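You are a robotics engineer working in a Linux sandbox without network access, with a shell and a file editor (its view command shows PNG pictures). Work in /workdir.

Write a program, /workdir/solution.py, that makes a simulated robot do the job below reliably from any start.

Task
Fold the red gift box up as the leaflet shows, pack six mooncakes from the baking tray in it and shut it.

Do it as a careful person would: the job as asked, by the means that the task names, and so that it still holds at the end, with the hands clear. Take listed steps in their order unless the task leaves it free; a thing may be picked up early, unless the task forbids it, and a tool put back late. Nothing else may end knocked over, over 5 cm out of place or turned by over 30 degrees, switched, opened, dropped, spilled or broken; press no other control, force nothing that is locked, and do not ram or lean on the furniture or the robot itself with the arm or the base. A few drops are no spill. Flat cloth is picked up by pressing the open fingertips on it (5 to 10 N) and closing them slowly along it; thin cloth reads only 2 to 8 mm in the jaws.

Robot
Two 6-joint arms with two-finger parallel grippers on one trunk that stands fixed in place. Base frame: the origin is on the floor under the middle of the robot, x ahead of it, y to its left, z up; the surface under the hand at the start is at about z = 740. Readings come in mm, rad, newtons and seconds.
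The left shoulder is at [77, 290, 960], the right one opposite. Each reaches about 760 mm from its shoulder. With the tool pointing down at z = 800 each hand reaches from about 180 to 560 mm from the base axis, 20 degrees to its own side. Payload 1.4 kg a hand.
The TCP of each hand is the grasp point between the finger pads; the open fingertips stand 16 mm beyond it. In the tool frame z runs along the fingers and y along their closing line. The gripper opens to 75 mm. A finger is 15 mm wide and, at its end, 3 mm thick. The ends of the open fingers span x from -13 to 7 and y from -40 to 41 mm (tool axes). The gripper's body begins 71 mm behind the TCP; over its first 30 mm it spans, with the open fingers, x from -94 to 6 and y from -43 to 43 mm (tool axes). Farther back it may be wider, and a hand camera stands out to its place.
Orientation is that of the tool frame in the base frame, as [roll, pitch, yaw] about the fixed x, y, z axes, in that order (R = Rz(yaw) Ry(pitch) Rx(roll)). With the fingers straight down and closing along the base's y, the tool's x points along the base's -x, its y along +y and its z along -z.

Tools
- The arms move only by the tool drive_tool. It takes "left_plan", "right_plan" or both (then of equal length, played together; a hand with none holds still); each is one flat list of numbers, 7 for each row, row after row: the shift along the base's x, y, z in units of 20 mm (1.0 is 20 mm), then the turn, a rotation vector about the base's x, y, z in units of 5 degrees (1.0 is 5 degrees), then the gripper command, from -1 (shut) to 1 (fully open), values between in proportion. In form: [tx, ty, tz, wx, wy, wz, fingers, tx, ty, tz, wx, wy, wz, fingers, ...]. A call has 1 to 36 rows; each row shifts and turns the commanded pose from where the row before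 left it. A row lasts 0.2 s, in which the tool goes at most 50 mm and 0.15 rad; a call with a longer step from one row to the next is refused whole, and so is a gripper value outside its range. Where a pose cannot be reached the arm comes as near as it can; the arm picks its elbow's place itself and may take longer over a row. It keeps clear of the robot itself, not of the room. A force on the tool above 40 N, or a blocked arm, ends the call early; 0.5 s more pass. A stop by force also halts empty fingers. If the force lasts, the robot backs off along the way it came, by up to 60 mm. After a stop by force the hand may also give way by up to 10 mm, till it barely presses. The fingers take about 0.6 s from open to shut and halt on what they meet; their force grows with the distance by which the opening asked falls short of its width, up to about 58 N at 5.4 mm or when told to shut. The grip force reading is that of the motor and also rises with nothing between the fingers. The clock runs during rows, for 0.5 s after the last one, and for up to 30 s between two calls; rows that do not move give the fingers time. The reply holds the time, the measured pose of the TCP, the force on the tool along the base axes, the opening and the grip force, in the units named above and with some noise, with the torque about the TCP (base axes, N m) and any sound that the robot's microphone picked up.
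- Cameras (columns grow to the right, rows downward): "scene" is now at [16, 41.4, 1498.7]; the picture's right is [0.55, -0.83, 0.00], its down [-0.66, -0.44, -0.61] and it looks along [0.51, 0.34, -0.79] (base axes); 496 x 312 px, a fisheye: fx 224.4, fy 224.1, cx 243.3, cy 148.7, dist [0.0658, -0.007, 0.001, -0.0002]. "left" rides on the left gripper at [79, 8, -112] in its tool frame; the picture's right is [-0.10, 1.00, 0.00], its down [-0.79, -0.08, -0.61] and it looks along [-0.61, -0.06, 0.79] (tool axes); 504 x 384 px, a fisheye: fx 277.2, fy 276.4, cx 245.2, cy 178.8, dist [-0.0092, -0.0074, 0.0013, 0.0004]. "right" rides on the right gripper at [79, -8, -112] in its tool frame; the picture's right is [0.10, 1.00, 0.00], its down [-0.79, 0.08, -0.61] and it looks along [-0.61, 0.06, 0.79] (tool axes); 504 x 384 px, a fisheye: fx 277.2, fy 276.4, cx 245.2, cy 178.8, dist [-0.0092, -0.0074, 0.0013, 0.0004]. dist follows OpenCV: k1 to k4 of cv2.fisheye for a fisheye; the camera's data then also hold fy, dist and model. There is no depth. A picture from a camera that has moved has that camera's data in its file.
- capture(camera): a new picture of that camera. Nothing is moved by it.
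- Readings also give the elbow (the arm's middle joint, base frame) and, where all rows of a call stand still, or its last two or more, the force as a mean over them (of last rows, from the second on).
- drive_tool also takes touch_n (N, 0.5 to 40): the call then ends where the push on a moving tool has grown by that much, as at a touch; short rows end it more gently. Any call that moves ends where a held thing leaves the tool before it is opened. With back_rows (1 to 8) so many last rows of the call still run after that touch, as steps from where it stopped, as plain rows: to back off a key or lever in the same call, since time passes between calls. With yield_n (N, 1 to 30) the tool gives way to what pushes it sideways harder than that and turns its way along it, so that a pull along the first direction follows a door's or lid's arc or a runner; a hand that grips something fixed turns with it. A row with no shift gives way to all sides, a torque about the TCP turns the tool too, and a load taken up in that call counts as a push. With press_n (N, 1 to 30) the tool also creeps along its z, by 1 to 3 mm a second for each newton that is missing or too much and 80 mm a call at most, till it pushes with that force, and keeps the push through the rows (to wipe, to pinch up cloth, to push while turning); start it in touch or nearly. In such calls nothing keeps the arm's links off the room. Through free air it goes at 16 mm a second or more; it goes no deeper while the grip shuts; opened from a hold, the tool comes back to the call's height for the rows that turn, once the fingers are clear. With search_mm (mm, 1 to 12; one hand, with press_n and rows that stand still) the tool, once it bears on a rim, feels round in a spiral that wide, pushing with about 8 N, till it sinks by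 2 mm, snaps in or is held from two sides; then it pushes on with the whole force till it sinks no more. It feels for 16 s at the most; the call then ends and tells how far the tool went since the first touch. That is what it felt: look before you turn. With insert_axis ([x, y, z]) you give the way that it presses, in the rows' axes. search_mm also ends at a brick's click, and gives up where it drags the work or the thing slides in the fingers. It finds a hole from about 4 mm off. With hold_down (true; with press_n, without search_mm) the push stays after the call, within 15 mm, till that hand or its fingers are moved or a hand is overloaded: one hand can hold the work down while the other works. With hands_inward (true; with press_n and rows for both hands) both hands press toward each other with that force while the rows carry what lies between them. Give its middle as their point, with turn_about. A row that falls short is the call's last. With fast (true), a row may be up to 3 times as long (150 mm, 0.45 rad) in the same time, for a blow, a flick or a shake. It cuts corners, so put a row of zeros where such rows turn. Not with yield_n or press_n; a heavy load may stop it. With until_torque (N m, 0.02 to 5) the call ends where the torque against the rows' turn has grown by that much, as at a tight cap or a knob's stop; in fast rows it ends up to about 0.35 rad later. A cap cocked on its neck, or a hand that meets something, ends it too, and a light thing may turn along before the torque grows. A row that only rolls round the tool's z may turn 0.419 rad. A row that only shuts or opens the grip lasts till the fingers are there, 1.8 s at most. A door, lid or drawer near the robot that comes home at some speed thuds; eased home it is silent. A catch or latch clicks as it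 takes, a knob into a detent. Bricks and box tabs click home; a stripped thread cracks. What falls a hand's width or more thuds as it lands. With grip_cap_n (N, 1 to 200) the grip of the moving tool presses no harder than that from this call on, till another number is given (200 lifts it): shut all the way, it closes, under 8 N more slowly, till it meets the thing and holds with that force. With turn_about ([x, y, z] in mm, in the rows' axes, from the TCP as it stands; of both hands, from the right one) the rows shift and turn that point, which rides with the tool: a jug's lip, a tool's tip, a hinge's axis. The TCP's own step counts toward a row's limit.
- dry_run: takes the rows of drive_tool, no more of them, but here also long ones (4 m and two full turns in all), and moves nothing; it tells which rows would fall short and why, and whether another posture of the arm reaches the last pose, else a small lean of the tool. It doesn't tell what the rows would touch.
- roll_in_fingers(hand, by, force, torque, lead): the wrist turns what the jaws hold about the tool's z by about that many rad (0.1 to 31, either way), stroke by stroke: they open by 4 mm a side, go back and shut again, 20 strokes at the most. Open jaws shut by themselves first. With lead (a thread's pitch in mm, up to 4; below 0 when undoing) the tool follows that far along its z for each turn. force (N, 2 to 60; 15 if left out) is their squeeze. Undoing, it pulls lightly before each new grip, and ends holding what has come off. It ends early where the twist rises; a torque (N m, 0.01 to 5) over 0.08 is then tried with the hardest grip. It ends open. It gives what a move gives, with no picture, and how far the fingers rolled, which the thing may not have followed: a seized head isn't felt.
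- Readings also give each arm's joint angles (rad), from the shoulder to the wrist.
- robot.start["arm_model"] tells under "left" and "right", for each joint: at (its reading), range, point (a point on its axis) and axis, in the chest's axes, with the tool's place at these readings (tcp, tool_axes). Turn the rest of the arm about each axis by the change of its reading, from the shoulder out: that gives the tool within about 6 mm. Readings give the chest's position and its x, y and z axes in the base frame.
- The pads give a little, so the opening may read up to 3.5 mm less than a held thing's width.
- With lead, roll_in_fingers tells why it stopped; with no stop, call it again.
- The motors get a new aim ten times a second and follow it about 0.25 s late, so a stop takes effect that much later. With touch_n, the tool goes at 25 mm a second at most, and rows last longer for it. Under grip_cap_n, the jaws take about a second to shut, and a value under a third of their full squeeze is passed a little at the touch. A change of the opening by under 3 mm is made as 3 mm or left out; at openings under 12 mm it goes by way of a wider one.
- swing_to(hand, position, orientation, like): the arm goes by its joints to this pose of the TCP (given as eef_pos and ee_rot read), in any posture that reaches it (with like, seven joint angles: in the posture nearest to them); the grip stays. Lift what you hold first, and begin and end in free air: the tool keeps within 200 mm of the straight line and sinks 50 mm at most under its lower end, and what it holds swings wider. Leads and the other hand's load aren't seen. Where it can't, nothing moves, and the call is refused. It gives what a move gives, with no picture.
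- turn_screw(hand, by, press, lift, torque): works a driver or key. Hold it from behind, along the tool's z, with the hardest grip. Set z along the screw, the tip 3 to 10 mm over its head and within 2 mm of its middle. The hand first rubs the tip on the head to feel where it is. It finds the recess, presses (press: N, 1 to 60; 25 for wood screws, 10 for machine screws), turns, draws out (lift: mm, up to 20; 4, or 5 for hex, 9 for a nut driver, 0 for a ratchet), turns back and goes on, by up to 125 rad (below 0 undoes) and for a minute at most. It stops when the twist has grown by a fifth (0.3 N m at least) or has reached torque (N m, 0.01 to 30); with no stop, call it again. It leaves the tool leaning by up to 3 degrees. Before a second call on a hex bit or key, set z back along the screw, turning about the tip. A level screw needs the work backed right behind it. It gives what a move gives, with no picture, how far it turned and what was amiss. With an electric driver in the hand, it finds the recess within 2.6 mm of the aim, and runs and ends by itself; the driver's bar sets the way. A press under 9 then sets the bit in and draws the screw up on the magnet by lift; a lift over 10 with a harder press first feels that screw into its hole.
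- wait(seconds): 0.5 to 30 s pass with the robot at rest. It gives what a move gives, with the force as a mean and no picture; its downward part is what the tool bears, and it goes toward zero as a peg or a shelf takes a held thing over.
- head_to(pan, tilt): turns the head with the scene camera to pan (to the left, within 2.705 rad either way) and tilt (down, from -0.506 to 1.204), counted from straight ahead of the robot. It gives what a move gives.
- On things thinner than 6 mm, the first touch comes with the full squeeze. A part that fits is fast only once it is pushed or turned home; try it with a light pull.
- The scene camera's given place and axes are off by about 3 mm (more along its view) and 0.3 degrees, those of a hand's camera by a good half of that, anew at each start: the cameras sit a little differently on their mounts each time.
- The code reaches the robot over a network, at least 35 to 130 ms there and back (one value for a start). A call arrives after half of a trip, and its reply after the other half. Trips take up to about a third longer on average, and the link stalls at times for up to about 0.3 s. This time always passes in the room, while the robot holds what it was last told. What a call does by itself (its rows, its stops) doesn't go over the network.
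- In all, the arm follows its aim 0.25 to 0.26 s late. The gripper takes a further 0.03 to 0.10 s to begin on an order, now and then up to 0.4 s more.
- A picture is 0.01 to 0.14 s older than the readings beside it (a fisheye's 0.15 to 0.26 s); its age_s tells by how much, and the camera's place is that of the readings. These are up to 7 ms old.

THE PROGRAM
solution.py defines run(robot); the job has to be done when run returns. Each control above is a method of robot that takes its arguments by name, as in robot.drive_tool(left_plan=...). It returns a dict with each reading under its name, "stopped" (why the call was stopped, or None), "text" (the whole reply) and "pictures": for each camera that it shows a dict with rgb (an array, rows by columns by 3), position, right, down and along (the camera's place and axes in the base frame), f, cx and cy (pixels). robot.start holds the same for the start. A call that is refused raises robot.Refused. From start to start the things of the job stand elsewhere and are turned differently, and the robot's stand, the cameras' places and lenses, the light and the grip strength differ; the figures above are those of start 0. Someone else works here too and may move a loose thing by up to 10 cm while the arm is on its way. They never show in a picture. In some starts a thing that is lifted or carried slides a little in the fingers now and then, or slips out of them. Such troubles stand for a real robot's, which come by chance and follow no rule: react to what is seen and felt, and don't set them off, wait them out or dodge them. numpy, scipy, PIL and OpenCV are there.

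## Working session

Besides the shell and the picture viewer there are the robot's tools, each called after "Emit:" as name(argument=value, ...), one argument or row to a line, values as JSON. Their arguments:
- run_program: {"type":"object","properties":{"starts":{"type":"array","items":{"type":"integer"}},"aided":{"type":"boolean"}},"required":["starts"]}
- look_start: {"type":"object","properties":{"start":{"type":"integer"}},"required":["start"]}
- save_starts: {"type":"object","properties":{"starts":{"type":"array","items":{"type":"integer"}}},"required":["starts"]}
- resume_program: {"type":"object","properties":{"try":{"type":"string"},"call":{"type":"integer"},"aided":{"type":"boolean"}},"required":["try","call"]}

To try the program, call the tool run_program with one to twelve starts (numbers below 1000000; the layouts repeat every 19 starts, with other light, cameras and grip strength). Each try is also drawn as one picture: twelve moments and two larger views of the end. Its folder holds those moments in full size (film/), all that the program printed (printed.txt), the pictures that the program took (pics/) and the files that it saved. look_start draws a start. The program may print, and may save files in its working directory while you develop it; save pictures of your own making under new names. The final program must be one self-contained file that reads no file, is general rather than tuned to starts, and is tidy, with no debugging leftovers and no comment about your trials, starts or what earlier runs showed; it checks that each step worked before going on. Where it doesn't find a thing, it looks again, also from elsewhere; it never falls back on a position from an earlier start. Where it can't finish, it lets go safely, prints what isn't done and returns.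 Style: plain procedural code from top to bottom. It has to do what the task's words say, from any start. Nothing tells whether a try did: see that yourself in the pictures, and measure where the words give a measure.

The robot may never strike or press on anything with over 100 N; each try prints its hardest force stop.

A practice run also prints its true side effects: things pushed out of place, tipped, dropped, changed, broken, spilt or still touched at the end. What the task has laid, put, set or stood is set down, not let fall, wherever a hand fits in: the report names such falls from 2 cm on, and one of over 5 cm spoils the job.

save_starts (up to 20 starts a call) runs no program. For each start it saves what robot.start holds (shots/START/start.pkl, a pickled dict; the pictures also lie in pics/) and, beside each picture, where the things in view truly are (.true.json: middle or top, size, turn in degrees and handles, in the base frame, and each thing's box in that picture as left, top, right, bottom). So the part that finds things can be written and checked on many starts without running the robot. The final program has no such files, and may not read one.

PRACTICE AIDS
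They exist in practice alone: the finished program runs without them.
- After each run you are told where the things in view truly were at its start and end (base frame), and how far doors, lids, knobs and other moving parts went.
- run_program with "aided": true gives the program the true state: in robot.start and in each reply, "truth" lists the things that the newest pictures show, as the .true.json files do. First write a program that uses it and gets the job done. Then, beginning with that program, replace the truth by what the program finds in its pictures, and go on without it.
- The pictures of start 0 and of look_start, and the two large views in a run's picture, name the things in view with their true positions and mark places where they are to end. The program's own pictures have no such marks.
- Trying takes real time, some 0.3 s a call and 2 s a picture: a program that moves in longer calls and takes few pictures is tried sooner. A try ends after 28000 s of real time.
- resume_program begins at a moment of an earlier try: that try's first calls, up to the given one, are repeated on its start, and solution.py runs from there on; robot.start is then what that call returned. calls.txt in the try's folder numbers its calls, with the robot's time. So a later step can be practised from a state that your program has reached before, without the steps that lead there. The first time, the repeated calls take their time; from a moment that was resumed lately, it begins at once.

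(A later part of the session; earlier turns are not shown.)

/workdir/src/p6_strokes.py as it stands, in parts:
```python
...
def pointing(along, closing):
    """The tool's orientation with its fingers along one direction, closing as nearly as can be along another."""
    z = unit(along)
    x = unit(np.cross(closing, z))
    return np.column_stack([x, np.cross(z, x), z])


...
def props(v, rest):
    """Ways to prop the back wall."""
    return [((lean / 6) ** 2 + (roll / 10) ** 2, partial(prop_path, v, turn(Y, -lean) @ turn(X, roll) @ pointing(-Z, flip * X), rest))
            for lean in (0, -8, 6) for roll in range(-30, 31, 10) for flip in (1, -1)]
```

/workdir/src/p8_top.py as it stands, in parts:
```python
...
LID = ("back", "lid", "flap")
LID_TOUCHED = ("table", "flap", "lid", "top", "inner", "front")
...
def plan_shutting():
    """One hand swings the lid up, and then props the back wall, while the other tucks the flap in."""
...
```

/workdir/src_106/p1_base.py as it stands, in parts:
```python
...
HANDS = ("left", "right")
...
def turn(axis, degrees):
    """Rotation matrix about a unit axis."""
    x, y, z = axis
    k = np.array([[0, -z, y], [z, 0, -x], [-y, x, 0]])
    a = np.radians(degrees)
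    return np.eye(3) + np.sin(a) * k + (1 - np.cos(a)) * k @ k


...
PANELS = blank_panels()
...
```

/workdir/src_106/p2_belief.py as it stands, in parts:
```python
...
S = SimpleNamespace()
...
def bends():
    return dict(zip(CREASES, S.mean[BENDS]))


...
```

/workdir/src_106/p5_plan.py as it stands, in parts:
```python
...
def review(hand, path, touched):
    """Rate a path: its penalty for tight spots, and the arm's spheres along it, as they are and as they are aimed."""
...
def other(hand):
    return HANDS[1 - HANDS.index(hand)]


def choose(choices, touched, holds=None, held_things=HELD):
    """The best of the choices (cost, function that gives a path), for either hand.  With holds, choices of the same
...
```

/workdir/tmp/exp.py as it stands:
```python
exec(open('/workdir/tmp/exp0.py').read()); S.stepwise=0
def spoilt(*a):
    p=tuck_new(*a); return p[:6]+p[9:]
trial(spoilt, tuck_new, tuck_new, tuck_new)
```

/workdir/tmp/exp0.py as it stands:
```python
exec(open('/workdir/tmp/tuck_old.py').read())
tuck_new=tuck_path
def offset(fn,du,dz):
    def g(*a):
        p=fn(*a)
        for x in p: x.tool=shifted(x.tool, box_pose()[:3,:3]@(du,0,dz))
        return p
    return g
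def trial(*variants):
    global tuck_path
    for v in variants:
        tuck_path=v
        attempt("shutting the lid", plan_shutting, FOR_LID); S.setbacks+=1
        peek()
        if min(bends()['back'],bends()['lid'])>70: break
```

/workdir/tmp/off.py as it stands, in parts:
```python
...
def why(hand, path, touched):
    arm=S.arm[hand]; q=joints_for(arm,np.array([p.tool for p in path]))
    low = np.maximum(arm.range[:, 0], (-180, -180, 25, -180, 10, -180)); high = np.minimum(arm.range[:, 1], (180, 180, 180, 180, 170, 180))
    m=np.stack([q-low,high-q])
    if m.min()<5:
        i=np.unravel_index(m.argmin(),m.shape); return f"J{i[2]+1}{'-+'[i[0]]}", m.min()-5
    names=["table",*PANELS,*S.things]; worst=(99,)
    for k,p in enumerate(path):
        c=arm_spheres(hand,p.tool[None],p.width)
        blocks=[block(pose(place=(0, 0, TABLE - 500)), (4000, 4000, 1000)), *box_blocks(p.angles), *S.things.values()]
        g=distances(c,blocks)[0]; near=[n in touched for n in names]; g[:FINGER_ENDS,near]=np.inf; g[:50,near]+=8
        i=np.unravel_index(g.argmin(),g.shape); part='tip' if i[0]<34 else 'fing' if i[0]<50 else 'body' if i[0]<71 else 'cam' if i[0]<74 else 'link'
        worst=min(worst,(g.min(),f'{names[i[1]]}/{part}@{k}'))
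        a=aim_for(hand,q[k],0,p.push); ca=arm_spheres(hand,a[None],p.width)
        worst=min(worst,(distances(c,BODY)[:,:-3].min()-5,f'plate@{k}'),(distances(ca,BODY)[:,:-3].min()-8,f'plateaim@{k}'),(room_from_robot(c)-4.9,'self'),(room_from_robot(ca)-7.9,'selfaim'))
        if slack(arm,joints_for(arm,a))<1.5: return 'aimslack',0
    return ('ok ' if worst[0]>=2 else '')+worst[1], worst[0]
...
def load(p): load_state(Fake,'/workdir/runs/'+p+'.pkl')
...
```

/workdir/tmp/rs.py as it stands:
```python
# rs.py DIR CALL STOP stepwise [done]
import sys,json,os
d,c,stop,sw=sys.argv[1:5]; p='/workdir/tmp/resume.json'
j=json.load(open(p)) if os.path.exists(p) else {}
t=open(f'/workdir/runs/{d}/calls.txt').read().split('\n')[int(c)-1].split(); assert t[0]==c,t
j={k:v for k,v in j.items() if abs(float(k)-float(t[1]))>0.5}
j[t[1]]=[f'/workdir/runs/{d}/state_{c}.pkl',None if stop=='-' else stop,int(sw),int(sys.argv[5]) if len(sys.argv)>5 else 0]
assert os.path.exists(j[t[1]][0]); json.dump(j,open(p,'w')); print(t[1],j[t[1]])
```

```bash
cd /workdir/src; cat p3_move.py; sed -n 1,60p p2_belief.py
```

```text
# ---------------------------------------------------------------- moving

LAG = np.array([0.22, 0.72, 0.55, 0.6, 0.58, 0.45])      # degrees that friction holds each joint back
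GIVE = np.array([0.72, 0.72, 0.72, 5.7, 5.7, 5.7])      # degrees that each joint yields per N m


def step_to(tool, gap=None, push=(0, 0, 0), speed=110, angles=None, then=None, cost=0, guessed=False, held=0):
    """A waypoint: true tool pose, opening, force to press with there (N), speed on the way (mm/s), the creases that
    have changed by then, a function of the hand to call on arrival, how ill the pose suits its purpose, and whether
    the force is only a guess at what it takes to get there."""
    return SimpleNamespace(tool=tool, gap=gap, push=np.array(push, float), speed=speed, angles=angles or {}, then=then,
                           cost=cost, guessed=guessed, width=max(gap or 0, held))


def joints_to_reach(hand, tool):
    """The joint readings at which the tool truly has this pose."""
    arm, hidden = S.arm[hand], S.mean[ARMS[hand]]
    q = joints_for(arm, tool)
    for _ in range(2):
        read = chain(arm, q)[0]
        q = joints_for(arm, nudged(tool, difference(read, true_tool(arm, q, read, S.sense[hand], hidden))))
    return q


def aim_for(hand, q, sense, push):
    """The pose to command so that the soft arm comes to rest at q, pressing with this force."""
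    arm = S.arm[hand]
    tool, points, axes = chain(arm, q)
    torque = np.cross(axes, carry(tool, TIP * Z) - points) @ push / 1000
    return within_range(arm, q + LAG * sense + (1 + FLEX) * GIVE * torque)


def within_range(arm, q):
    return chain(arm, np.clip(q, np.maximum(arm.range[:, 0] + 1.2, (-180, -180, 17, -180, -180, -180)), arm.range[:, 1] - 1.2))[0]


def rows_through(hand, waypoints, counts):
    """Commanded poses and openings, one for each row, along the waypoints."""
    last = S.goal[hand] or step_to(tool_pose(hand))
    q, sense, gap, rows = read_joints(hand), S.sense[hand].copy(), S.gap[hand], []
    for point, count in zip(waypoints, counts):
        step, gap_end = difference(point.tool, last.tool), gap if point.gap is None else point.gap
        for t in np.arange(1, count + 1) / count:
            before, q = q, joints_to_reach(hand, nudged(last.tool, t * step))
            sense = np.clip(sense + (q - before) / 0.15, -1, 1)
            rows.append((aim_for(hand, q, sense, last.push + t * (point.push - last.push)), gap + t * (gap_end - gap)))
        last, gap = point, gap_end
    return rows


def play(rows, **options):
    """Play rows of commanded poses and openings, given for one hand or both.  Returns how many were played in full."""
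    steps = {}
    for hand, sequence in rows.items():
        poses = [S.aim[hand]] + [aim for aim, _ in sequence]
        steps[hand] = [difference(b, a) for a, b in zip(poses, poses[1:])]
    plans, sources = {hand: [] for hand in rows}, []
    for i in range(len(steps[hand])):
        pieces = int(max(max(np.linalg.norm(s[i][:3]) / 48, np.linalg.norm(s[i][3:]) / 8.3) for s in steps.values())) + 1
        sources += [i] * pieces
        for hand in rows:
            opening = np.clip(rows[hand][i][1] / 37.5 - 1, -1, 1)
            plans[hand] += [[*(steps[hand][i][:3] / 20 / pieces), *(steps[hand][i][3:] / 5 / pieces), opening]] * pieces
    for first in range(0, len(sources), 36):
        act("drive_tool", **{h + "_plan": np.ravel(p[first:first + 36]).tolist() for h, p in plans.items()}, **options)
        if S.now["stopped"] or "out of reach" in S.now["text"]:
            for hand in HANDS if S.now["stopped"] else rows:
                S.aim[hand] = read_pose(hand)
                S.gap[hand] = S.gap[hand] if hand in S.holding or S.now[hand + "_grip_force"] > 2 else S.now[hand + "_finger_gap"]
            trace("drive", S.now, rows)  #D
            row = re.search(r"row (\d+)", S.now["stopped"] or "")
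            return sources[min(first + (int(row[1]) - 1 if row else 0), len(sources) - 1)]
    for hand, sequence in rows.items():
        S.aim[hand], S.gap[hand] = sequence[-1]
    trace("drive", S.now, rows)  #D
    return len(steps[hand])


def send(rows, **options):
    """Play rows, and tell whether they ran to their end.  Card that slips off fingers which were not meant to hold it
    ends a call, too; then both hands take up their work again."""
    idle = {hand: (S.aim[hand], S.gap[hand]) for hand in HANDS}
    for _ in range(8):
        count, played = len(next(iter(rows.values()))), play(rows, **options)
        stop = S.now["stopped"] or ""
        if played == count:
            return True
        if "left the tool" not in stop or any(f"({hand} hand)" in stop for hand in S.holding):
            break
        rows, options = {hand: rows.get(hand, [idle[hand]] * count)[min(played + 1, count - 1):] for hand in HANDS}, {}
    S.goal = {hand: None if stop or hand in rows else goal for hand, goal in S.goal.items()}
    return False


def move(paths, **options):
    """Take one hand or both through their waypoints, in step with each other."""
    counts = []
    for i in range(len(next(iter(paths.values())))):
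        need = 1
        for hand, path in paths.items():
            last = path[i - 1] if i else S.goal[hand] or step_to(tool_pose(hand))
            step = difference(path[i].tool, last.tool)
            gap = next((p.gap for p in path[:i][::-1] if p.gap is not None), S.gap[hand])
            squeeze = 0 if path[i].gap is None else abs(path[i].gap - gap)
            far = max(np.linalg.norm(step[:3]), 3.2 * np.linalg.norm(step[3:]), squeeze, 2 * np.linalg.norm(path[i].push - last.push))
            need = max(need, int(np.ceil(far / (0.2 * path[i].speed))))
        counts.append(need)
    rows = {hand: rows_through(hand, path, counts) for hand, path in paths.items()}
    for hand, path in paths.items():
        S.goal[hand] = path[-1]
    return send(rows, **options)


def allowed(hand, path):
    """Ask the robot whether it would play a path, with the other arm where it is."""
    aims = [S.aim[hand]] + [aim for aim, _ in rows_through(hand, path, [1] * len(path))][:36]
    rows = [[*(difference(b, a) / (20, 20, 20, 5, 5, 5)), -1] for a, b in zip(aims, aims[1:])]
    text = ask("dry_run", **{hand + "_plan": np.ravel(rows).tolist()})["text"]
    if "fall short" in text: log('DRY', text[:200])  #D
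    S.refusals += "other arm" in text
    return "fall short" not in text


def go(hand, *waypoints, **options):
    return move({hand: list(waypoints)}, **options)


def tip_error(hand, point):
    return carry(tool_pose(hand), TIP * Z) - carry(point.tool, TIP * Z)


def got_there(hand):
    """Whether the hand has reached its waypoint, rather than landed on something."""
    error = tip_error(hand, S.goal[hand])
    return bool(error[2] < 9 and np.linalg.norm(error) < 15)


def recall_aim(hand):
    """A stop leaves the commanded pose unknown by some millimetres.  In free air, the readings tell where it is."""
    if np.linalg.norm(tip_error(hand, S.goal[hand])) > 4:
        log('RECALL', hand, tip_error(hand, S.goal[hand]))  #D
        S.aim[hand] = nudged(S.aim[hand], 0.85 * difference(aim_for(hand, read_joints(hand), S.sense[hand], np.zeros(3)), S.aim[hand]))


def settle(hand):
    """In free air: creep joint by joint until the tool is where it was sent."""
    arm, goal = S.arm[hand], S.goal[hand]
    for _ in range(4):
        if np.linalg.norm(tip_error(hand, goal) * (1, 1, 0.4)) < 1.5:
            return
        q = read_joints(hand)
        aimed = joints_for(arm, S.aim[hand])
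        error = joints_to_reach(hand, goal.tool) - q
        lead = aimed - q
        against = np.maximum(0.55 * LAG - lead * np.sign(error), 0)
        ahead = aimed + np.where(np.abs(error) > 0.06, error + against * np.sign(error), 0)
        send({hand: [(within_range(arm, ahead), S.gap[hand])] * 2})

# ---------------------------------------------------------------- what the program knows

# One Gaussian belief holds the box's pose, its creases, the seat of the head's camera and what
# each arm's readings hide.  Every picture refines it.
BOX, BENDS, HEAD = slice(0, 6), slice(6, 20), slice(20, 26)
ARMS = {"left": slice(26, 68), "right": slice(68, 110)}
SHAPE = ["x", "y", "z", "roll", "pitch", "yaw", *CREASES]
S = SimpleNamespace()
FLEX = 0.09


def begin(robot):
    S.robot, S.now = robot, robot.start
    S.arm = {h: arm_from(h, robot.start["arm_model"][h], np.array(robot.start["chest position"])) for h in HANDS}
    S.aim = {h: read_pose(h) for h in HANDS}
    S.gap = {h: S.now[h + "_finger_gap"] for h in HANDS}
    S.sense = {h: np.zeros(6) for h in HANDS}
    S.goal = {h: None for h in HANDS}
    S.blocks, S.things, S.cakes, S.packed, S.clicks, S.setbacks, S.refusals = {}, {}, {}, [], 0, 0, 0
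    S.unseen, S.finished, S.tries, S.guesses, S.gaze = {}, set(), Counter(), [], None
    S.holding, S.worked, S.table = set(), set(), np.empty((0, 2))
    S.mean = np.r_[350, 150, TABLE, np.zeros(23), ARM_USUAL, ARM_USUAL]
    S.cov = np.diag(np.r_[100, 100, 0.05, 0.01, 0.01, 45, [0.3] * 14, 2.5, 2.5, 4, 0.3, 0.3, 0.3, ARM_SPREAD, ARM_SPREAD] ** 2)


def read_pose(hand):
    return pose(Rotation.from_euler("xyz", S.now[hand + "_ee_rot"]).as_matrix(), S.now[hand + "_eef_pos"])


def read_joints(hand):
    return joints_for(S.arm[hand], read_pose(hand))


def tool_pose(hand):
    """The true pose of the tool.  Under load the links flex by a share of what the joints give."""
    arm, q = S.arm[hand], read_joints(hand)
    strain = joints_for(arm, S.aim[hand]) - q
    strain -= np.clip(strain, -1, 1)
    flexed = nudged(read_pose(hand), difference(chain(arm, q - FLEX * strain)[0], chain(arm, q)[0]))
    return true_tool(arm, q, flexed, S.sense[hand], S.mean[ARMS[hand]])


def box_pose(values=None):
    x, y, z, roll, pitch, yaw = S.mean[BOX] if values is None else values
    return pose(turn(Z, yaw) @ from_rotvec([roll, pitch, 0]), (x, y, z))


def bends():
    return dict(zip(CREASES, S.mean[BENDS]))


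def box_place():
    """The box's x, y and yaw."""
    return S.mean[[0, 1, 5]]


def expect(changes, spread):
    """Replace some entries of the belief by fresh guesses."""
    for name, value in changes.items():
```

```bash
cd /workdir; export OMP_NUM_THREADS=1; rm -f tmp/exp.py; cat > tmp/o7.py <<'E'
exec(open('/workdir/tmp/off.py').read())
for p in ('106_start62/state_628','106_start56/state_641'):
    load(p); S.setbacks=0
    start = [bends()[name] for name in LID]
    tucks = [((pitch / 20) ** 2, partial(tuck_path, 0, turn(X, pitch) @ pointing(-Z, flip * X), start)) for pitch in range(-40, 41, 10) for flip in (1, -1)]
    for c,t in tucks:
        for h in HANDS:
            r=review(h,t(),LID_TOUCHED)
            if r: print(h,c,round(r.penalty,1),why(h,t(),LID_TOUCHED))
    ends = {partial(lambda tuck: tuck()[5:], tuck): (cost, tuck) for cost, tuck in tucks if any(review(h, tuck(), LID_TOUCHED) for h in HANDS)}
    cost, hand, end, prop = choose([(cost, end) for end, (cost, _) in ends.items()], LID_TOUCHED, props(0, start[2]), ("table", *PANELS))
    print(cost,hand,prop.args[1].round(2), why(other(hand),prop(),("table", *PANELS)), review(other(hand),prop(),("table", *PANELS)).penalty)
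    print(plan_shutting().cost)
E
python3 tmp/o7.py
python3 tmp/rs.py 106_start62 628 - 1; python3 tmp/rs.py 106_start33 633 - 1; python3 tmp/rs.py 106_start56 641 - 1; python3 tmp/rs.py 106_start48 355 'starting the back wall' 0;  python3 tmp/rs.py 106_start50 272 'starting the back wall' 0
```

```text
1392.7 ['/workdir/runs/106_start62/state_628.pkl', None, 1, 0]
1377.4 ['/workdir/runs/106_start33/state_633.pkl', None, 1, 0]
1426.9 ['/workdir/runs/106_start56/state_641.pkl', None, 1, 0]
805.3 ['/workdir/runs/106_start48/state_355.pkl', 'starting the back wall', 0, 0]
644.7 ['/workdir/runs/106_start50/state_272.pkl', 'starting the back wall', 0, 0]Traceback (most recent call last):
  File "/workdir/tmp/o7.py", line 9, in <module>
    if r: print(h,c,round(r.penalty,1),why(h,t(),LID_TOUCHED))
                                       ~~~^^^^^^^^^^^^^^^^^^^
  File "<string>", line 23, in why
IndexError: boolean index did not match indexed array along axis 1; size of axis is 25 but size of corresponding boolean axis is 19
```

```bash
cd /workdir; export OMP_NUM_THREADS=1; sed -i 's/names=\["table",\*PANELS,\*S.things\]; worst/names=["table",*PANELS,*["packed cake"]*len(S.packed),*S.things]; worst/' tmp/off.py; python3 tmp/o7.py
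```

```text
left 1.0 0.0 ('ok plateaim@14', np.float64(16.946325339085284))
left 0.25 0.0 ('ok packed cake/tip@13', np.float64(24.21949171148526))
left 0.0 0.0 ('ok packed cake/tip@13', np.float64(24.054690181095907))
right 0.0 6.9 ('ok packed cake/tip@13', np.float64(24.054690181095907))
right 0.25 0.4 ('ok lid/fing@10', np.float64(21.319694148278995))
right 1.0 0.0 ('ok flap/fing@8', np.float64(14.541311606527346))
right 1.0 8.7 ('ok packed cake/tip@13', np.float64(24.340839061086854))
right 2.25 9.5 ('ok lid/body@10', np.float64(7.694062241986561))
right 2.25 0.0 ('ok packed cake/tip@13', np.float64(24.425225628091994))
right 4.0 0.0 ('ok lid/fing@10', np.float64(21.251362269459996))
52.65994773686368 right [[-0.1  1.  -0.1]
 [ 0.9  0.  -0.5]
 [-0.5 -0.1 -0.9]] ('ok back/fing@4', np.float64(4.113396789357374)) 14.829904815963939
29.569119474232725
left 0.25 9.1 ('ok plateaim@14', np.float64(7.944025050823782))
left 0.0 6.0 ('ok packed cake/tip@13', np.float64(24.00823047369215))
right 0.0 4.3 ('ok plateaim@14', np.float64(11.105250537988582))
right 0.25 0.0 ('ok lid/fing@10', np.float64(21.3835499061918))
right 1.0 0.0 ('ok flap/fing@10', np.float64(14.621107527034521))
right 1.0 0.7 ('ok plateaim@14', np.float64(13.535641588131085))
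right 2.25 9.4 ('ok lid/body@8', np.float64(7.710117799493894))
right 2.25 0.0 ('ok packed cake/tip@13', np.float64(24.37518555813881))
right 4.0 0.0 ('ok lid/fing@10', np.float64(21.299071341130986))
50.9311481829855 right [[-0.1  1.  -0.1]
 [ 0.9  0.  -0.5]
 [-0.5 -0.1 -0.9]] ('ok back/fing@4', np.float64(4.074599146665513)) 14.888101280001731
27.8846705008923
```

Emit:
resume_program(
  try="106_start56",
  call=641,
  aided=true,
)

```text
start 56: the program ran to its end; ended at 1797 s after 146 calls; force stops 0; side effects: none; picture: runs/107_start56/film.png
truly, at the start (base frame, mm): red gift box middle [373.0, 197.0, 741.0], turned -74.0 degrees; mooncake middle [477.0, -68.0, 756.0], turned 163.0 degrees; red gift box inside top [374.0, 197.0, 743.0], turned -74.0 degrees; mooncake middle [397.0, -75.0, 756.0], turned 129.0 degrees; mooncake middle [404.0, -155.0, 756.0], turned 146.0 degrees; mooncake middle [317.0, -82.0, 756.0], turned 95.0 degrees; mooncake middle [324.0, -162.0, 756.0], turned 112.0 degrees; mooncake middle [484.0, -148.0, 756.0], turned -180.0 degrees; baking tray middle [400.0, -115.0, 746.0], turned -85.0 degrees; red gift box right front ear middle [308.0, 48.0, 741.0], turned to -0.0 degrees (shut 90.0, open 0.0); red gift box wall top middle [248.0, 162.0, 741.0], turned to -0.0 degrees (shut 90.0, open 0.0); red gift box inner wall middle [222.0, 154.0, 741.0], turned to -0.0 degrees (shut 90.0, open 0.0); red gift box front wall middle [275.0, 169.0, 741.0], turned to -0.0 degrees (shut 90.0, open 0.0); red gift box right side middle [407.0, 75.0, 741.0], turned to 0.0 degrees (shut 90.0, open 0.0); red gift box left front ear middle [240.0, 290.0, 741.0], turned to -0.0 degrees (shut 90.0, open 0.0);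 red gift box left side middle [338.0, 318.0, 741.0], turned to 0.0 degrees (shut 90.0, open 0.0)
truly, at the end (base frame, mm): red gift box middle [426.0, 187.0, 741.0], turned -52.0 degrees; mooncake middle [361.0, 206.0, 755.0], turned -158.0 degrees; red gift box inside top [427.0, 188.0, 743.0], turned -52.0 degrees; mooncake middle [412.0, 247.0, 755.0], turned -65.0 degrees; mooncake middle [431.0, 121.0, 755.0], turned -151.0 degrees; mooncake middle [446.0, 204.0, 755.0], turned 156.0 degrees; mooncake middle [485.0, 159.0, 755.0], turned 172.0 degrees; mooncake middle [394.0, 167.0, 755.0], turned -141.0 degrees; red gift box left side middle [363.0, 267.0, 766.0], turned to 89.3 degrees (shut 90.0, open 0.0); red gift box left back ear middle [440.0, 293.0, 766.0], turned to 83.6 degrees (shut 90.0, open 0.0); red gift box left lid wing middle [522.0, 382.0, 773.0], turned to 100.1 degrees (shut 90.0, open 0.0); red gift box wall top middle [368.0, 141.0, 791.0], turned to 84.8 degrees (shut 90.0, open 0.0); baking tray middle [400.0, -115.0, 746.0], turned -85.0 degrees; red gift box front wall middle [366.0, 139.0, 766.0], turned to 89.4 degrees (shut 90.0, open 0.0); red gift box back wall middle [506.0, 250.0, 743.0], turned to 2.4 degrees (shut 90.0, open 0.0); red gift box lid middle [580.0, 309.0, 754.0], turned to 6.1 degrees (shut 90.0, open 0.0)
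truly, parts that move: red gift box right front ear turns from 90 (shut) to 0 (open) degrees: -0 at the start, -40.7 to 148.5 on the way, 89.6 at the end; red gift box wall top turns from 90 (shut) to 0 (open) degrees: -0 at the start, -0 to 98.4 on the way, 84.8 at the end; red gift box inner wall turns from 90 (shut) to 0 (open) degrees: -0 at the start, -0 to 109.5 on the way, 94.3 at the end; red gift box front wall turns from 90 (shut) to 0 (open) degrees: -0 at the start, -0 to 90.6 on the way, 89.4 at the end; red gift box right side turns from 90 (shut) to 0 (open) degrees: 0 at the start, 0 to 149.7 on the way, 89.4 at the end; red gift box left front ear turns from 90 (shut) to 0 (open) degrees: -0 at the start, -36.1 to 147.8 on the way, 89.6 at the end; red gift box left side turns from 90 (shut) to 0 (open) degrees: 0 at the start, 0 to 148.5 on the way, 89.3 at the end; red gift box left back ear turns from 90 (shut) to 0 (open) degrees: 0 at the start, -36.1 to 148.1 on the way, 83.6 at the end
Broken off while shutting the lid: a stroke was cut short.
Broken off while shutting the lid: the box has moved.
Broken off while shutting the lid: the box has moved.
Broken off while raising the back wall: no pose of the hands fits.
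Broken off while raising the back wall: no pose of the hands fits.
Broken off while raising the back wall: no pose of the hands fits.
Broken off while raising the back wall: no pose of the hands fits.
```

Emit:
resume_program(
  try="106_start62",
  call=628,
  aided=true,
)

```text
start 62: the program ran to its end; ended at 2005 s after 274 calls; force stops 0; side effects: none; picture: runs/108_start62/film.png
truly, at the start (base frame, mm): red gift box middle [460.0, 163.0, 741.0], turned -63.0 degrees; mooncake middle [364.0, -188.0, 756.0], turned 105.0 degrees; red gift box inside top [461.0, 164.0, 743.0], turned -63.0 degrees; mooncake middle [366.0, -109.0, 756.0], turned 88.0 degrees; mooncake middle [526.0, -113.0, 756.0], turned 156.0 degrees; mooncake middle [446.0, -111.0, 756.0], turned 122.0 degrees; mooncake middle [444.0, -191.0, 756.0], turned 139.0 degrees; mooncake middle [524.0, -193.0, 756.0], turned 173.0 degrees; red gift box inner wall middle [320.0, 93.0, 741.0], turned to -0.0 degrees (shut 90.0, open 0.0); red gift box wall top middle [344.0, 106.0, 741.0], turned to -0.0 degrees (shut 90.0, open 0.0); red gift box front wall middle [369.0, 118.0, 741.0], turned to -0.0 degrees (shut 90.0, open 0.0); red gift box right front ear middle [425.0, 5.0, 741.0], turned to -0.0 degrees (shut 90.0, open 0.0); baking tray middle [445.0, -151.0, 746.0], turned -92.0 degrees; red gift box left front ear middle [312.0, 230.0, 741.0], turned to -0.0 degrees (shut 90.0, open 0.0); red gift box right side middle [516.0, 51.0, 741.0], turned to 0.0 degrees (shut 90.0, open 0.0); red gift box left side middle [403.0, 276.0, 741.0], turned to 0.0 degrees (shut 90.0, open 0.0)
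truly, at the end (base frame, mm): red gift box middle [399.0, 137.0, 741.0], turned -60.0 degrees; mooncake middle [340.0, 167.0, 755.0], turned -132.0 degrees; red gift box inside top [400.0, 138.0, 743.0], turned -60.0 degrees; mooncake middle [392.0, 199.0, 755.0], turned 164.0 degrees; mooncake middle [399.0, 75.0, 755.0], turned 71.0 degrees; mooncake middle [423.0, 154.0, 755.0], turned 130.0 degrees; mooncake middle [455.0, 105.0, 755.0], turned 157.0 degrees; mooncake middle [371.0, 121.0, 755.0], turned -18.0 degrees; red gift box left side middle [348.0, 225.0, 766.0], turned to 91.0 degrees (shut 90.0, open 0.0); red gift box left back ear middle [426.0, 238.0, 765.0], turned to 87.7 degrees (shut 90.0, open 0.0); baking tray middle [445.0, -151.0, 746.0], turned -92.0 degrees; red gift box left lid wing middle [522.0, 316.0, 774.0], turned to 100.2 degrees (shut 90.0, open 0.0); red gift box wall top middle [335.0, 100.0, 791.0], turned to 81.0 degrees (shut 90.0, open 0.0); red gift box front wall middle [332.0, 99.0, 766.0], turned to 89.5 degrees (shut 90.0, open 0.0); red gift box back wall middle [486.0, 187.0, 743.0], turned to 2.5 degrees (shut 90.0, open 0.0); red gift box lid middle [569.0, 235.0, 755.0], turned to 6.7 degrees (shut 90.0, open 0.0)
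truly, parts that move: red gift box inner wall turns from 90 (shut) to 0 (open) degrees: -0 at the start, -0 to 110.1 on the way, 98.1 at the end; red gift box wall top turns from 90 (shut) to 0 (open) degrees: -0 at the start, -0 to 98.4 on the way, 81 at the end; red gift box front wall turns from 90 (shut) to 0 (open) degrees: -0 at the start, -0 to 90.8 on the way, 89.5 at the end; red gift box right front ear turns from 90 (shut) to 0 (open) degrees: -0 at the start, -14.8 to 147.5 on the way, 89.6 at the end; red gift box left front ear turns from 90 (shut) to 0 (open) degrees: -0 at the start, -60.4 to 145.1 on the way, 89.6 at the end; red gift box right side turns from 90 (shut) to 0 (open) degrees: 0 at the start, 0 to 141.6 on the way, 89.1 at the end; red gift box left side turns from 90 (shut) to 0 (open) degrees: 0 at the start, 0 to 155.1 on the way, 91 at the end; red gift box left back ear turns from 90 (shut) to 0 (open) degrees: 0 at the start, -60.3 to 154.5 on the way, 87.7 at the end
Broken off while shutting the lid: a stroke was cut short.
Broken off while shutting the lid: a stroke was cut short.
Broken off while shutting the lid: the box has moved.
Broken off while shutting the lid: the box has moved.
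Broken off while shutting the lid: the box has moved.
Broken off while raising the back wall: no pose of the hands fits.
Broken off while raising the back wall: no pose of the hands fits.
Broken off while raising the back wall: no pose of the hands fits.
Broken off while shutting the lid: a panel has moved.
Broken off while raising the back wall: no pose of the hands fits.
```

```bash
cd /workdir; ls -ld --time-style=full-iso runs/10[7-9]*; cat s.sh tmp/sw.py
```

```text
drwxr-xr-x 4 agent agent 4096 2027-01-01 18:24:47.489832565 +0000 runs/107_start56
drwxr-xr-x 4 agent agent 4096 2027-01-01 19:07:04.245925282 +0000 runs/108_start62
#!/bin/bash
# s.sh dir [from-call] [to-call]: one line for each attempt
python3 - "$@" <<'PY'
import sys,re
d=sys.argv[1]; a=int(sys.argv[2]) if len(sys.argv)>2 else 0; b=int(sys.argv[3]) if len(sys.argv)>3 else 1e9
n=0; cur=None; out=[]; seen={}; start={}
def flush():
    if cur and a<=cur[1]<=b:
        ch=' '.join(f'{k}={v}' for k,v in seen.items() if abs(v-start.get(k,0))>=4)
        print(f'#{cur[1]}',cur[0],*cur[2],'|',ch,cur[3])
for l in open(f'/workdir/runs/{d}/log.txt'):
    m=re.match(r'#(\d+)',l)
    if m: n=int(m.group(1))
    if l.startswith('====='):
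        flush(); start=dict(seen); cur=[''.join(w[0] for w in l.split()[1:] if w!='the'),n,[],'']
    elif cur:
        if l.startswith('TROUBLE'): cur[2].append(f'!{"".join(w[0] for w in l.split()[2:])}@{n}')
        elif l.startswith('MOVE'): cur[2].append('mv')
        elif l.startswith('UNSEEN'): cur[2].append('un')
        elif l.startswith('HEARD'): cur[2].append(l.split(None,2)[2].strip()[:14])
        elif ' look ' in l:
            for k,v in re.findall(r'(\w+)=(-?\d+)(?= |$)',l.split('|')[1]): seen[k]=int(v)
            m=re.search(r'OFF (.*?) \|',l); cur[3]=' '.join('~'+x for x in m.group(1).split() if abs(eval(x.split('=')[1].replace('/','-(')+')'))>8) if m else ''
    if re.match(r'FINISHED|FAILED|\w*Error|Failed',l): flush(); cur=None; print(l.strip()[:100])
PY
import sys,re
# first shutting attempt, compact
for d in sys.argv[1:]:
    L=open(f'runs/{d}/log.txt').read().split('\n')
    idx=[i for i,l in enumerate(L) if l.startswith('===== shutting')]
    if not idx: continue
    out=[]
    for l in L[idx[0]+1:]:
        if l.startswith(('=====','DONE')): break
        m=re.match(r'#(\d+) t=\d+ (\w) tip \[(.*?)\] e \[(.*?)\] (\[.*?\])',l)
        g=lambda k:(re.search(r'\b'+k+r'=(-?\d+)',l.split('|')[-1]) or [0,'-'])[1]
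        if m and m[5]!='[]':
            tip=[round(float(x)) for x in m[3].split()]; e=[round(float(x)) for x in m[4].split()]
            out.append(f"#{m[1]}{m[2]}({tip[0]},{tip[2]})e({e[0]},{e[2]}) {g('back')}/{g('lid')}/{g('flap')}")
        elif ' look ' in l: out.append('look'+re.search(r'err \[.*?\]',l)[0][3:]+' '.join(re.findall(r'(?:back|lid|flap)=\d+/\d+',l)))
        elif 'TROUBLE' in l: out.append(l); break
    print(d,'; '.join(out)); print()
```

```bash
cd /workdir; python3 tmp/sw.py 107_start56 108_start62; ./s.sh 107_start56; ./s.sh 108_start62
```

```text
107_start56 look [1.9 4.5 0.9]; #645l(272,190)e(2,0) 30/0/51; #646l(271,154)e(1,-1) 30/0/51; #647l(271,117)e(1,-3) 30/0/51; #648l(255,112)e(-1,-8) 30/0/51; #649l(224,154)e(1,-3) 42/1/51; #650l(182,183)e(-1,-4) 54/3/51; #651l(136,201)e(-1,-4) 66/5/51; #652l(90,209)e(1,-3) 76/7/52; #653l(43,207)e(1,-3) 89/8/52; #654l(5,194)e(2,-2) -/21/53; #655l(-29,172)e(3,-2) -/37/53; look [2.1 2.3 0.7]flap=58/53; #659r(-19,195)e(-2,1) -/37/53; #660r(-32,165)e(-8,-6) -/40/62; #663r(-35,158)e(-4,7) -/45/60; #664r(-37,151)e(-10,2) -/55/60; #665r(-24,154)e(-4,22) -/58/60; #666r(-24,155)e(-5,22) -/58/60; #667r(-24,155)e(-4,22) -/58/63; #668r(-26,158)e(0,45) -/58/70; #669r(-26,157)e(1,44) -/58/71; #670r(-27,157)e(0,43) -/58/72; TROUBLE a stroke was cut short

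108_start62 look [ 2.7 -2.4 -0.7]; #632l(275,200)e(3,0) 34/0/39; #633l(274,167)e(2,2) 34/0/39; #634l(274,133)e(1,3) 34/0/39; #635l(259,123)e(0,-8) 34/0/39; #636l(219,161)e(-2,-4) 44/0/41; #637l(181,192)e(2,0) 55/2/41; #638l(136,209)e(1,0) 67/4/41; #639l(89,215)e(0,-2) 79/5/41; #640l(43,210)e(1,-3) 90/8/41; #641l(9,200)e(4,-1) -/20/41; #642l(-26,181)e(5,0) -/35/41; look [ 4.8 -2.4 -0.3]; #646r(-16,202)e(0,3) -/35/41; #647r(-33,171)e(-8,-5) -/41/49; #650r(-41,154)e(-9,-3) -/48/50; #651r(-37,138)e(-11,-1) -/51/58; #652r(-40,122)e(-11,4) -/55/60; look [ 4.3 -3.7 -0.1]flap=46/59; #656l(114,78)e(1,0) 89/56/59; #657l(96,30)e(0,2) 89/56/59; #658l(89,13)e(2,0) 89/56/59; #659l(89,9)e(5,2) 89/56/59; #660l(90,6)e(6,3) 89/56/59; #661l(91,4)e(8,2) 89/56/60; #662l(92,7)e(8,4) 90/56/59; #663r(-13,103)e(16,0) 90/55/113; #664r(11,103)e(35,8) 85/52/137; #665r(20,105)e(40,19) 79/58/148; TROUBLE a stroke was cut short

#0 sl !swcs@670 | flap=53 lid=29 lbe=86 back=45 ~flap=60/51
#673 sl !bhm@706 | lid=40 back=49 rbe=89 ~lid=31/40 ~flap=74/51
#711 sl mv !bhm@754 | flap=58 lid=67 back=84 rw=91 
#759 olw | flap=37 lid=6 lbe=84 back=2 ~flap=49/37
#781 rbw !pothf@781 |  
#784 rbw !pothf@784 |  
#785 rbw !pothf@785 |  
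#786 rbw !pothf@786 |  
FAILED
#0 sl !swcs@665 | flap=76 lid=31 back=48 rbe=90 lbe=90 ~top=90/81
#670 sl !swcs@707 | lid=52 back=86 ~top=90/81
#712 sl !bhm@745 | lid=37 back=48 
#752 sl mv !bhm@799 | lid=44 back=38 rbe=86 rw=93 lw=100 ~inner=89/98
#804 sl mv !bhm@849 | flap=79 lid=50 rfe=90 ~top=90/81
#854 olw | flap=61 lid=7 back=2 ~flap=78/61
#876 rbw !pothf@876 |  ~top=90/81 ~inner=89/98
#879 rbw !pothf@879 |  ~top=90/81 ~inner=89/98
#880 rbw !pothf@880 |  ~top=90/81 ~inner=89/98
#881 sl !phm@898 |  ~top=90/81 ~inner=89/98
#901 rbw !pothf@901 |  ~top=90/81 ~inner=89/98
FAILED
```

```bash
cd /workdir; cat f.sh v.sh; grep -n "^#6[4-7][0-9]" runs/107_start56/log.txt | sed -n 14,40p | cut -c1-230; echo; grep  "^#6[4-7][0-9]" runs/108_start62/log.txt | sed -n 14,45p | cut -c1-230
```

```text
#!/bin/bash
# f.sh dir from to [width] [keep-regex]
/workdir/v.sh $1 $2 $3 400 | grep -v '^ alt' | sed -E 's/box=\[[^]]*\]//; s/ t=[0-9]+//; s/ gap 0 [0-9]+//; s/ tip / /; s/ +/ /g' | python3 -c "
import sys,re
k='${5:-.}'
for l in sys.stdin:
    a,b,c=l.rstrip().partition('|')
    if l.startswith('wait'): a,b,c='wait','|',l[4:]
    print((a+b+' '.join(w for w in c.split() if re.match(k,w)))[:${4:-150}])"
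#!/bin/bash
# v.sh dir [from-call] [to-call] [width]: full log between calls;  v.sh dir s : summary
f=/workdir/runs/$1/log.txt
if [ "$2" = s ]; then grep -E '^(DONE|TROUBLE|MOVE|FAILED|FINISHED|[A-Za-z]*Error|Failed|Interrupted)|look scene.*OFF' $f | sed -E 's/ +/ /g; s/\|.*(DONE|$)//; s/n=[0-9]+ //; s/chi=[0-9]+ //; s/([0-9])\.[0-9]{3,}/\1/g' | cut -c1-${3:-110}
else awk -v a=$2 -v b=$3 '{ if (match($0,/^#[0-9]+/)) n=substr($0,2,RLENGTH-1)+0; if (n>=a && n<=b) print }' $f | sed -E 's/\.[0-9]([] ])/\1/g; s/\. / /g; s/\.\]/]/g; s/ +/ /g; s/\[ /[/g; s/ \]/]/g' | sed "s/\['stops so far.*//" | cut -c1-${4:-170}; fi
17:#656 t=1453 r tip [-18.6   8.  237. ] e [-3.9  2.8  1.7] [] F [-3.9  0.8 -0.9] gap 34.5 0.0  | box=[341 116 741  45   0] flap=53 lid=37 
19:#657 look right n=192 ok=0.92 chi=1 mis=3857 box [343.1 118.3  45.7] err [2.1 2.3 0.7] OFF top=90/85 inner=89/94 flap=58/53 |  flap=53 lid=37
20:#659 t=1456 r tip [-18.7   8.3 195. ] e [-2.3  3.1  1.2] [90, 35, 61] F [ 1.5 -0.2  1.3] gap 34.5 0.0  | box=[341 116 741  45   0] flap=53 lid=37 
21:#660 t=1457 r tip [-32.5   8.4 165.1] e [-8.2  3.2 -6. ] [90, 39, 61] F [0.5 1.3 1.2] gap 34.3 0.1  | box=[341 116 741  45   0] flap=62 lid=40 
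22:#661 t=1458 l tip [-30.7  59.1 223.8] e [-0.2 -0.  -0.1] [] F [ 1.5  0.5 -2.4] gap 0.0 42.9  | box=[341 116 741  45   0] flap=62 lid=40 
23:#662 t=1462 l tip [165.8 248.9 241.9] e [ 0.5  0.2 -1.8] [] F [-2.6  0.8 -1.6] gap 74.6 0.2  | box=[341 116 741  45   0] flap=63 lid=40 
24:#663 t=1464 r tip [-35.2   9.3 158.5] e [-3.9  4.1  7.2] [90, 49, 61] F [-1.1  0.   3.1] gap 52.2 0.1  | box=[341 116 741  45   0] flap=60 lid=45 
25:#664 t=1465 r tip [-37.2   8.3 151.2] e [-9.5  5.5  1.5] [90, 49, 61] F [-6.1  1.4  2.3] gap 52.2 0.2  | box=[341 116 741  45   0] flap=60 lid=55 
26:#665 t=1466 r tip [-23.9   9.3 154.4] e [-3.8  8.3 21.9] [90, 54, 61] F [-8.6 -0.7  6.3] gap 74.8 0.1  | box=[353 130 741  45   0] flap=60 lid=58 
27:#666 t=1466 r tip [-23.8   9.2 154.8] e [-4.6  9.4 22.3] [90, 54, 61] F [-4.   0.8  6.7] gap 74.8 0.2  | box=[353 130 741  45   0] flap=60 lid=58 
28:#667 t=1467 r tip [-23.8   9.7 154.7] e [-4.5  9.9 22.5] [90, 54, 61] F [-2.1 -0.7  9.5] gap 74.8 0.1  | box=[353 130 741  45   0] flap=63 lid=58 
29:#668 t=1468 r tip [-25.6  12.7 157.9] e [-0.3 13.1 45.1] [90, 60, 61] F [-10.5  -1.6  11.5] gap 74.6 0.0  | box=[353 131 741  45   0] flap=70 lid=58 
30:#669 t=1469 r tip [-26.   10.9 157.4] e [ 0.6 12.6 43.5] [90, 60, 61] F [-10.5  -0.6  11.4] gap 74.6 0.2  | box=[353 131 741  45   0] flap=71 lid=58 
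31:#670 t=1470 r tip [-27.4  11.  156.9] e [-0.2 13.3 42.6] [90, 60, 61] F [-2.1 -2.3 14. ] gap 74.6 0.0  | box=[353 131 741  45   0] flap=72 lid=58 
33:#671 t=1472 r tip [-18.8 -19.2 214.7] e [12.5  2.5 -1.2] [] F [ 5.1 -2.   0.2] gap 75.0 0.1  | box=[353 131 741  45   0] lid=29 
34:#672 t=1475 r tip [-343.8 -271.3  247.6] e [-0.3  3.9  3.1] [] F [ 0.8 -1.4 -0.6] gap 75.0 0.2  | box=[353 131 741  45   0] lid=29 lbe=86 back=45 
37:#673 look scene n=411 ok=0.98 chi=13 mis=8160 box [354.7 135.7  45.9] err [1.7 4.7 0.9] OFF flap=60/51 |  lid=29 lbe=86 back=45
39:#674 t=1486 l tip [166.5  61.8 211.2] e [ 1.6  1.8 -4.4] [] F [-2.7  1.2 -1. ] gap 0.0 43.0  | box=[353 131 741  45   0] 
40:#675 look left n=258 ok=0.98 chi=14 mis=-1925 box [355.3 136.   45.8] err [2.3 5.  0.8]  | 
41:#677 t=1488 l tip [165.2  60.7 212.2] e [ 0.3  0.7 -3.4] [47, 27, 60] F [ 2.8  0.5 -0.5] gap 0.0 43.0  | box=[353 131 741  45   0] flap=51 lid=29 back=45 
42:#678 t=1488 l tip [164.1  60.6 179.3] e [-0.8  0.6 -1.4] [47, 27, 60] F [-3.1  2.5  0.2] gap 0.0 43.1  | box=[353 131 741  45   0] flap=51 lid=29 back=45 
43:#679 t=1490 l tip [164.9  61.6 143.2] e [-0.   1.6 -2.5] [47, 27, 60] F [-2.  -0.   0.9] gap 0.0 43.3  | box=[353 131 741  45   0] flap=51 lid=29 back=45 

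#654 look left n=92 ok=0.92 chi=1 mis=525 box [380.3 142.3  35.9] err [ 4.3 -3.7 -0.1] OFF top=90/81 inner=89/98 flap=46/59 rbe=83/90 |  flap=59 lid=56 back=89 rbe=90 lbe=90
#656 t=1439 l tip [114.2 -14.9  77.7] e [ 0.6  0.9 -0.2] [90, 60, 46] F [ 0.3 -0.4  0.4] gap 0.0 45.4  | box=[376 146 741  36   0] flap=59 lid=56 back=89 rbe=90 lbe=90 
#657 t=1440 l tip [ 95.8 -16.8  30. ] e [ 0.1 -1.   2. ] [90, 60, 46] F [0.2 1.5 1.3] gap 0.0 45.0  | box=[376 146 741  36   0] flap=59 back=89 rbe=90 lid=56 lbe=90 
#658 t=1441 l tip [ 89.4 -15.7  13.4] e [1.8 0.1 0.5] [90, 60, 46] F [1.8 0.1 1.4] gap 0.0 44.7  | box=[376 146 741  36   0] back=89 flap=59 rbe=90 lid=56 lbe=90 
#659 t=1442 l tip [ 89.1 -16.8   9.2] e [ 5.4 -1.   2.2] [90, 60, 46] F [2.1 0.6 2.2] gap 0.0 45.2  | box=[376 146 741  36   0] back=89 flap=59 rbe=90 lid=56 lbe=90 
#660 t=1443 l tip [ 90.2 -17.6   6.3] e [ 6.5 -1.7  3.3] [90, 60, 46] F [0.7 0.7 2.5] gap 0.0 45.5  | box=[376 146 741  36   0] back=89 flap=59 rbe=90 lid=56 lbe=90 
#661 t=1444 l tip [ 91.4 -15.8   4.5] e [7.7 0.1 1.6] [90, 60, 46] F [0.8 0.9 5.7] gap 0.0 45.0  | box=[376 146 741  36   0] back=89 flap=60 rbe=90 lid=56 lbe=90 
#662 t=1445 l tip [ 91.9 -15.8   6.7] e [8.3 0.  3.7] [90, 60, 46] F [ 0.3  1.3 25. ] gap 0.0 44.9  | box=[376 146 741  36   0] back=90 flap=59 rbe=90 lid=56 lbe=90 
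#663 t=1447 r tip [-13.2   1.7 103.2] e [16.2 -3.5 -0.2] [90, 62, 80] F [0.3 1.5 2.7] gap 74.8 1.3  | box=[376 146 741  36   0] back=90 flap=113 lid=55 rbe=90 lbe=90 
#664 t=1448 r tip [ 10.9  -4.1 102.7] e [34.7 -9.3  8.4] [90, 64, 100] F [-1.5 -0.   5.7] gap 74.9 2.2  | box=[376 142 741  38   0] back=85 lid=52 flap=137 rbe=89 lbe=89 
#665 t=1449 r tip [ 19.8  -8.8 104.8] e [ 40.1 -14.   18.7] [90, 67, 113] F [-11.7  -1.3   7.3] gap 74.7 1.5  | box=[375 136 741  41   0] back=79 lid=58 flap=148 rbe=89 lbe=89 
#666 t=1451 r tip [  7.6 -35.8 161.3] e [-3.4 -0.8 -6.1] [] F [ 0.6  0.5 -1.7] gap 74.5 0.5  | box=[376 127 741  36   0] back=79 flap=76 lbe=89 lid=38 rbe=89 
#667 t=1454 r tip [-336.2 -328.5  246. ] e [ 0.4 -0.7  2.5] [] F [ 2.2 -1.4  1.8] gap 74.5 0.2  | box=[376 127 741  36   0] back=79 lbe=89 rbe=89 lid=38 
#668 t=1457 l tip [96.7 13.1 66.3] e [-0.1  0.8 -2.2] [] F [-2.4 -0.7 -2. ] gap 0.0 45.4  | box=[376 127 741  36   0] lid=37 back=65 rbe=88 flap=76 
#669 t=1461 l tip [ 74.5 274.9 245.4] e [-0.7 -0.5  0.3] [] F [-0.1  0.3 -1.7] gap 75.0 0.2  | box=[375 127 741  37   0] flap=76 lid=31 back=48 
#670 look scene n=420 ok=0.99 chi=9 mis=7286 box [377.4 125.6  36.8] err [ 2.4 -1.4 -0.2] OFF top=90/81 back=43/48 lid=36/31 |  flap=76 lid=31 back=48
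#671 t=1474 l tip [159.3  48.5 217.3] e [2.5 3.4 0.1] [] F [-3.7  1.7 -0.9] gap 0.0 45.3  | box=[375 127 741  37   0] rbe=86 
#672 look left n=212 ok=0.93 chi=8 mis=-1600 box [377.6 125.7  36.9] err [ 2.6 -1.3 -0.1]  |  rbe=86
#674 t=1475 l tip [160.2  46.8 216.9] e [ 3.5  1.7 -0.2] [43, 36, 75] F [ 3.8 -1.   1.4] gap 0.0 45.1  | box=[375 127 741  37   0] flap=76 lid=31 back=48 rbe=86 
#675 t=1476 l tip [160.2  46.  183.2] e [3.4 0.9 1.1] [43, 36, 75] F [ 1.5 -0.   1.1] gap 0.0 45.1  | box=[375 127 741  37   0] flap=76 lid=31 back=48 rbe=86 
#676 t=1478 l tip [156.2  52.3 148.3] e [-0.9  1.   1.1] [43, 36, 75] F [-6.   3.5 -0.3] gap 0.0 45.3  | box=[375 127 741  37   0] flap=76 lid=31 back=48 rbe=86 
#677 t=1478 l tip [143.8  51.6 143.3] e [ 0.7  0.3 -4.4] [43, 36, 75] F [ 6.6 -3.2  0.2] gap 0.0 45.6  | box=[375 127 741  37   0] flap=76 lid=31 back=48 rbe=86 
#678 t=1480 l tip [115.4  61.4 155.1] e [ 0.2  1.4 -1.6] [52, 37, 77] F [-1.3  1.6 -1.3] gap 0.0 44.9  | box=[375 127 741  37   0] flap=76 lid=32 back=56 rbe=87 
#679 t=1481 l tip [ 86.6  59.4 160.2] e [ 0.   0.3 -1.4] [62, 38, 79] F [ 3.6 -2.2  0.6] gap 0.0 45.0  | box=[375 127 741  37   0] flap=76 lid=35 back=64 rbe=87 
```

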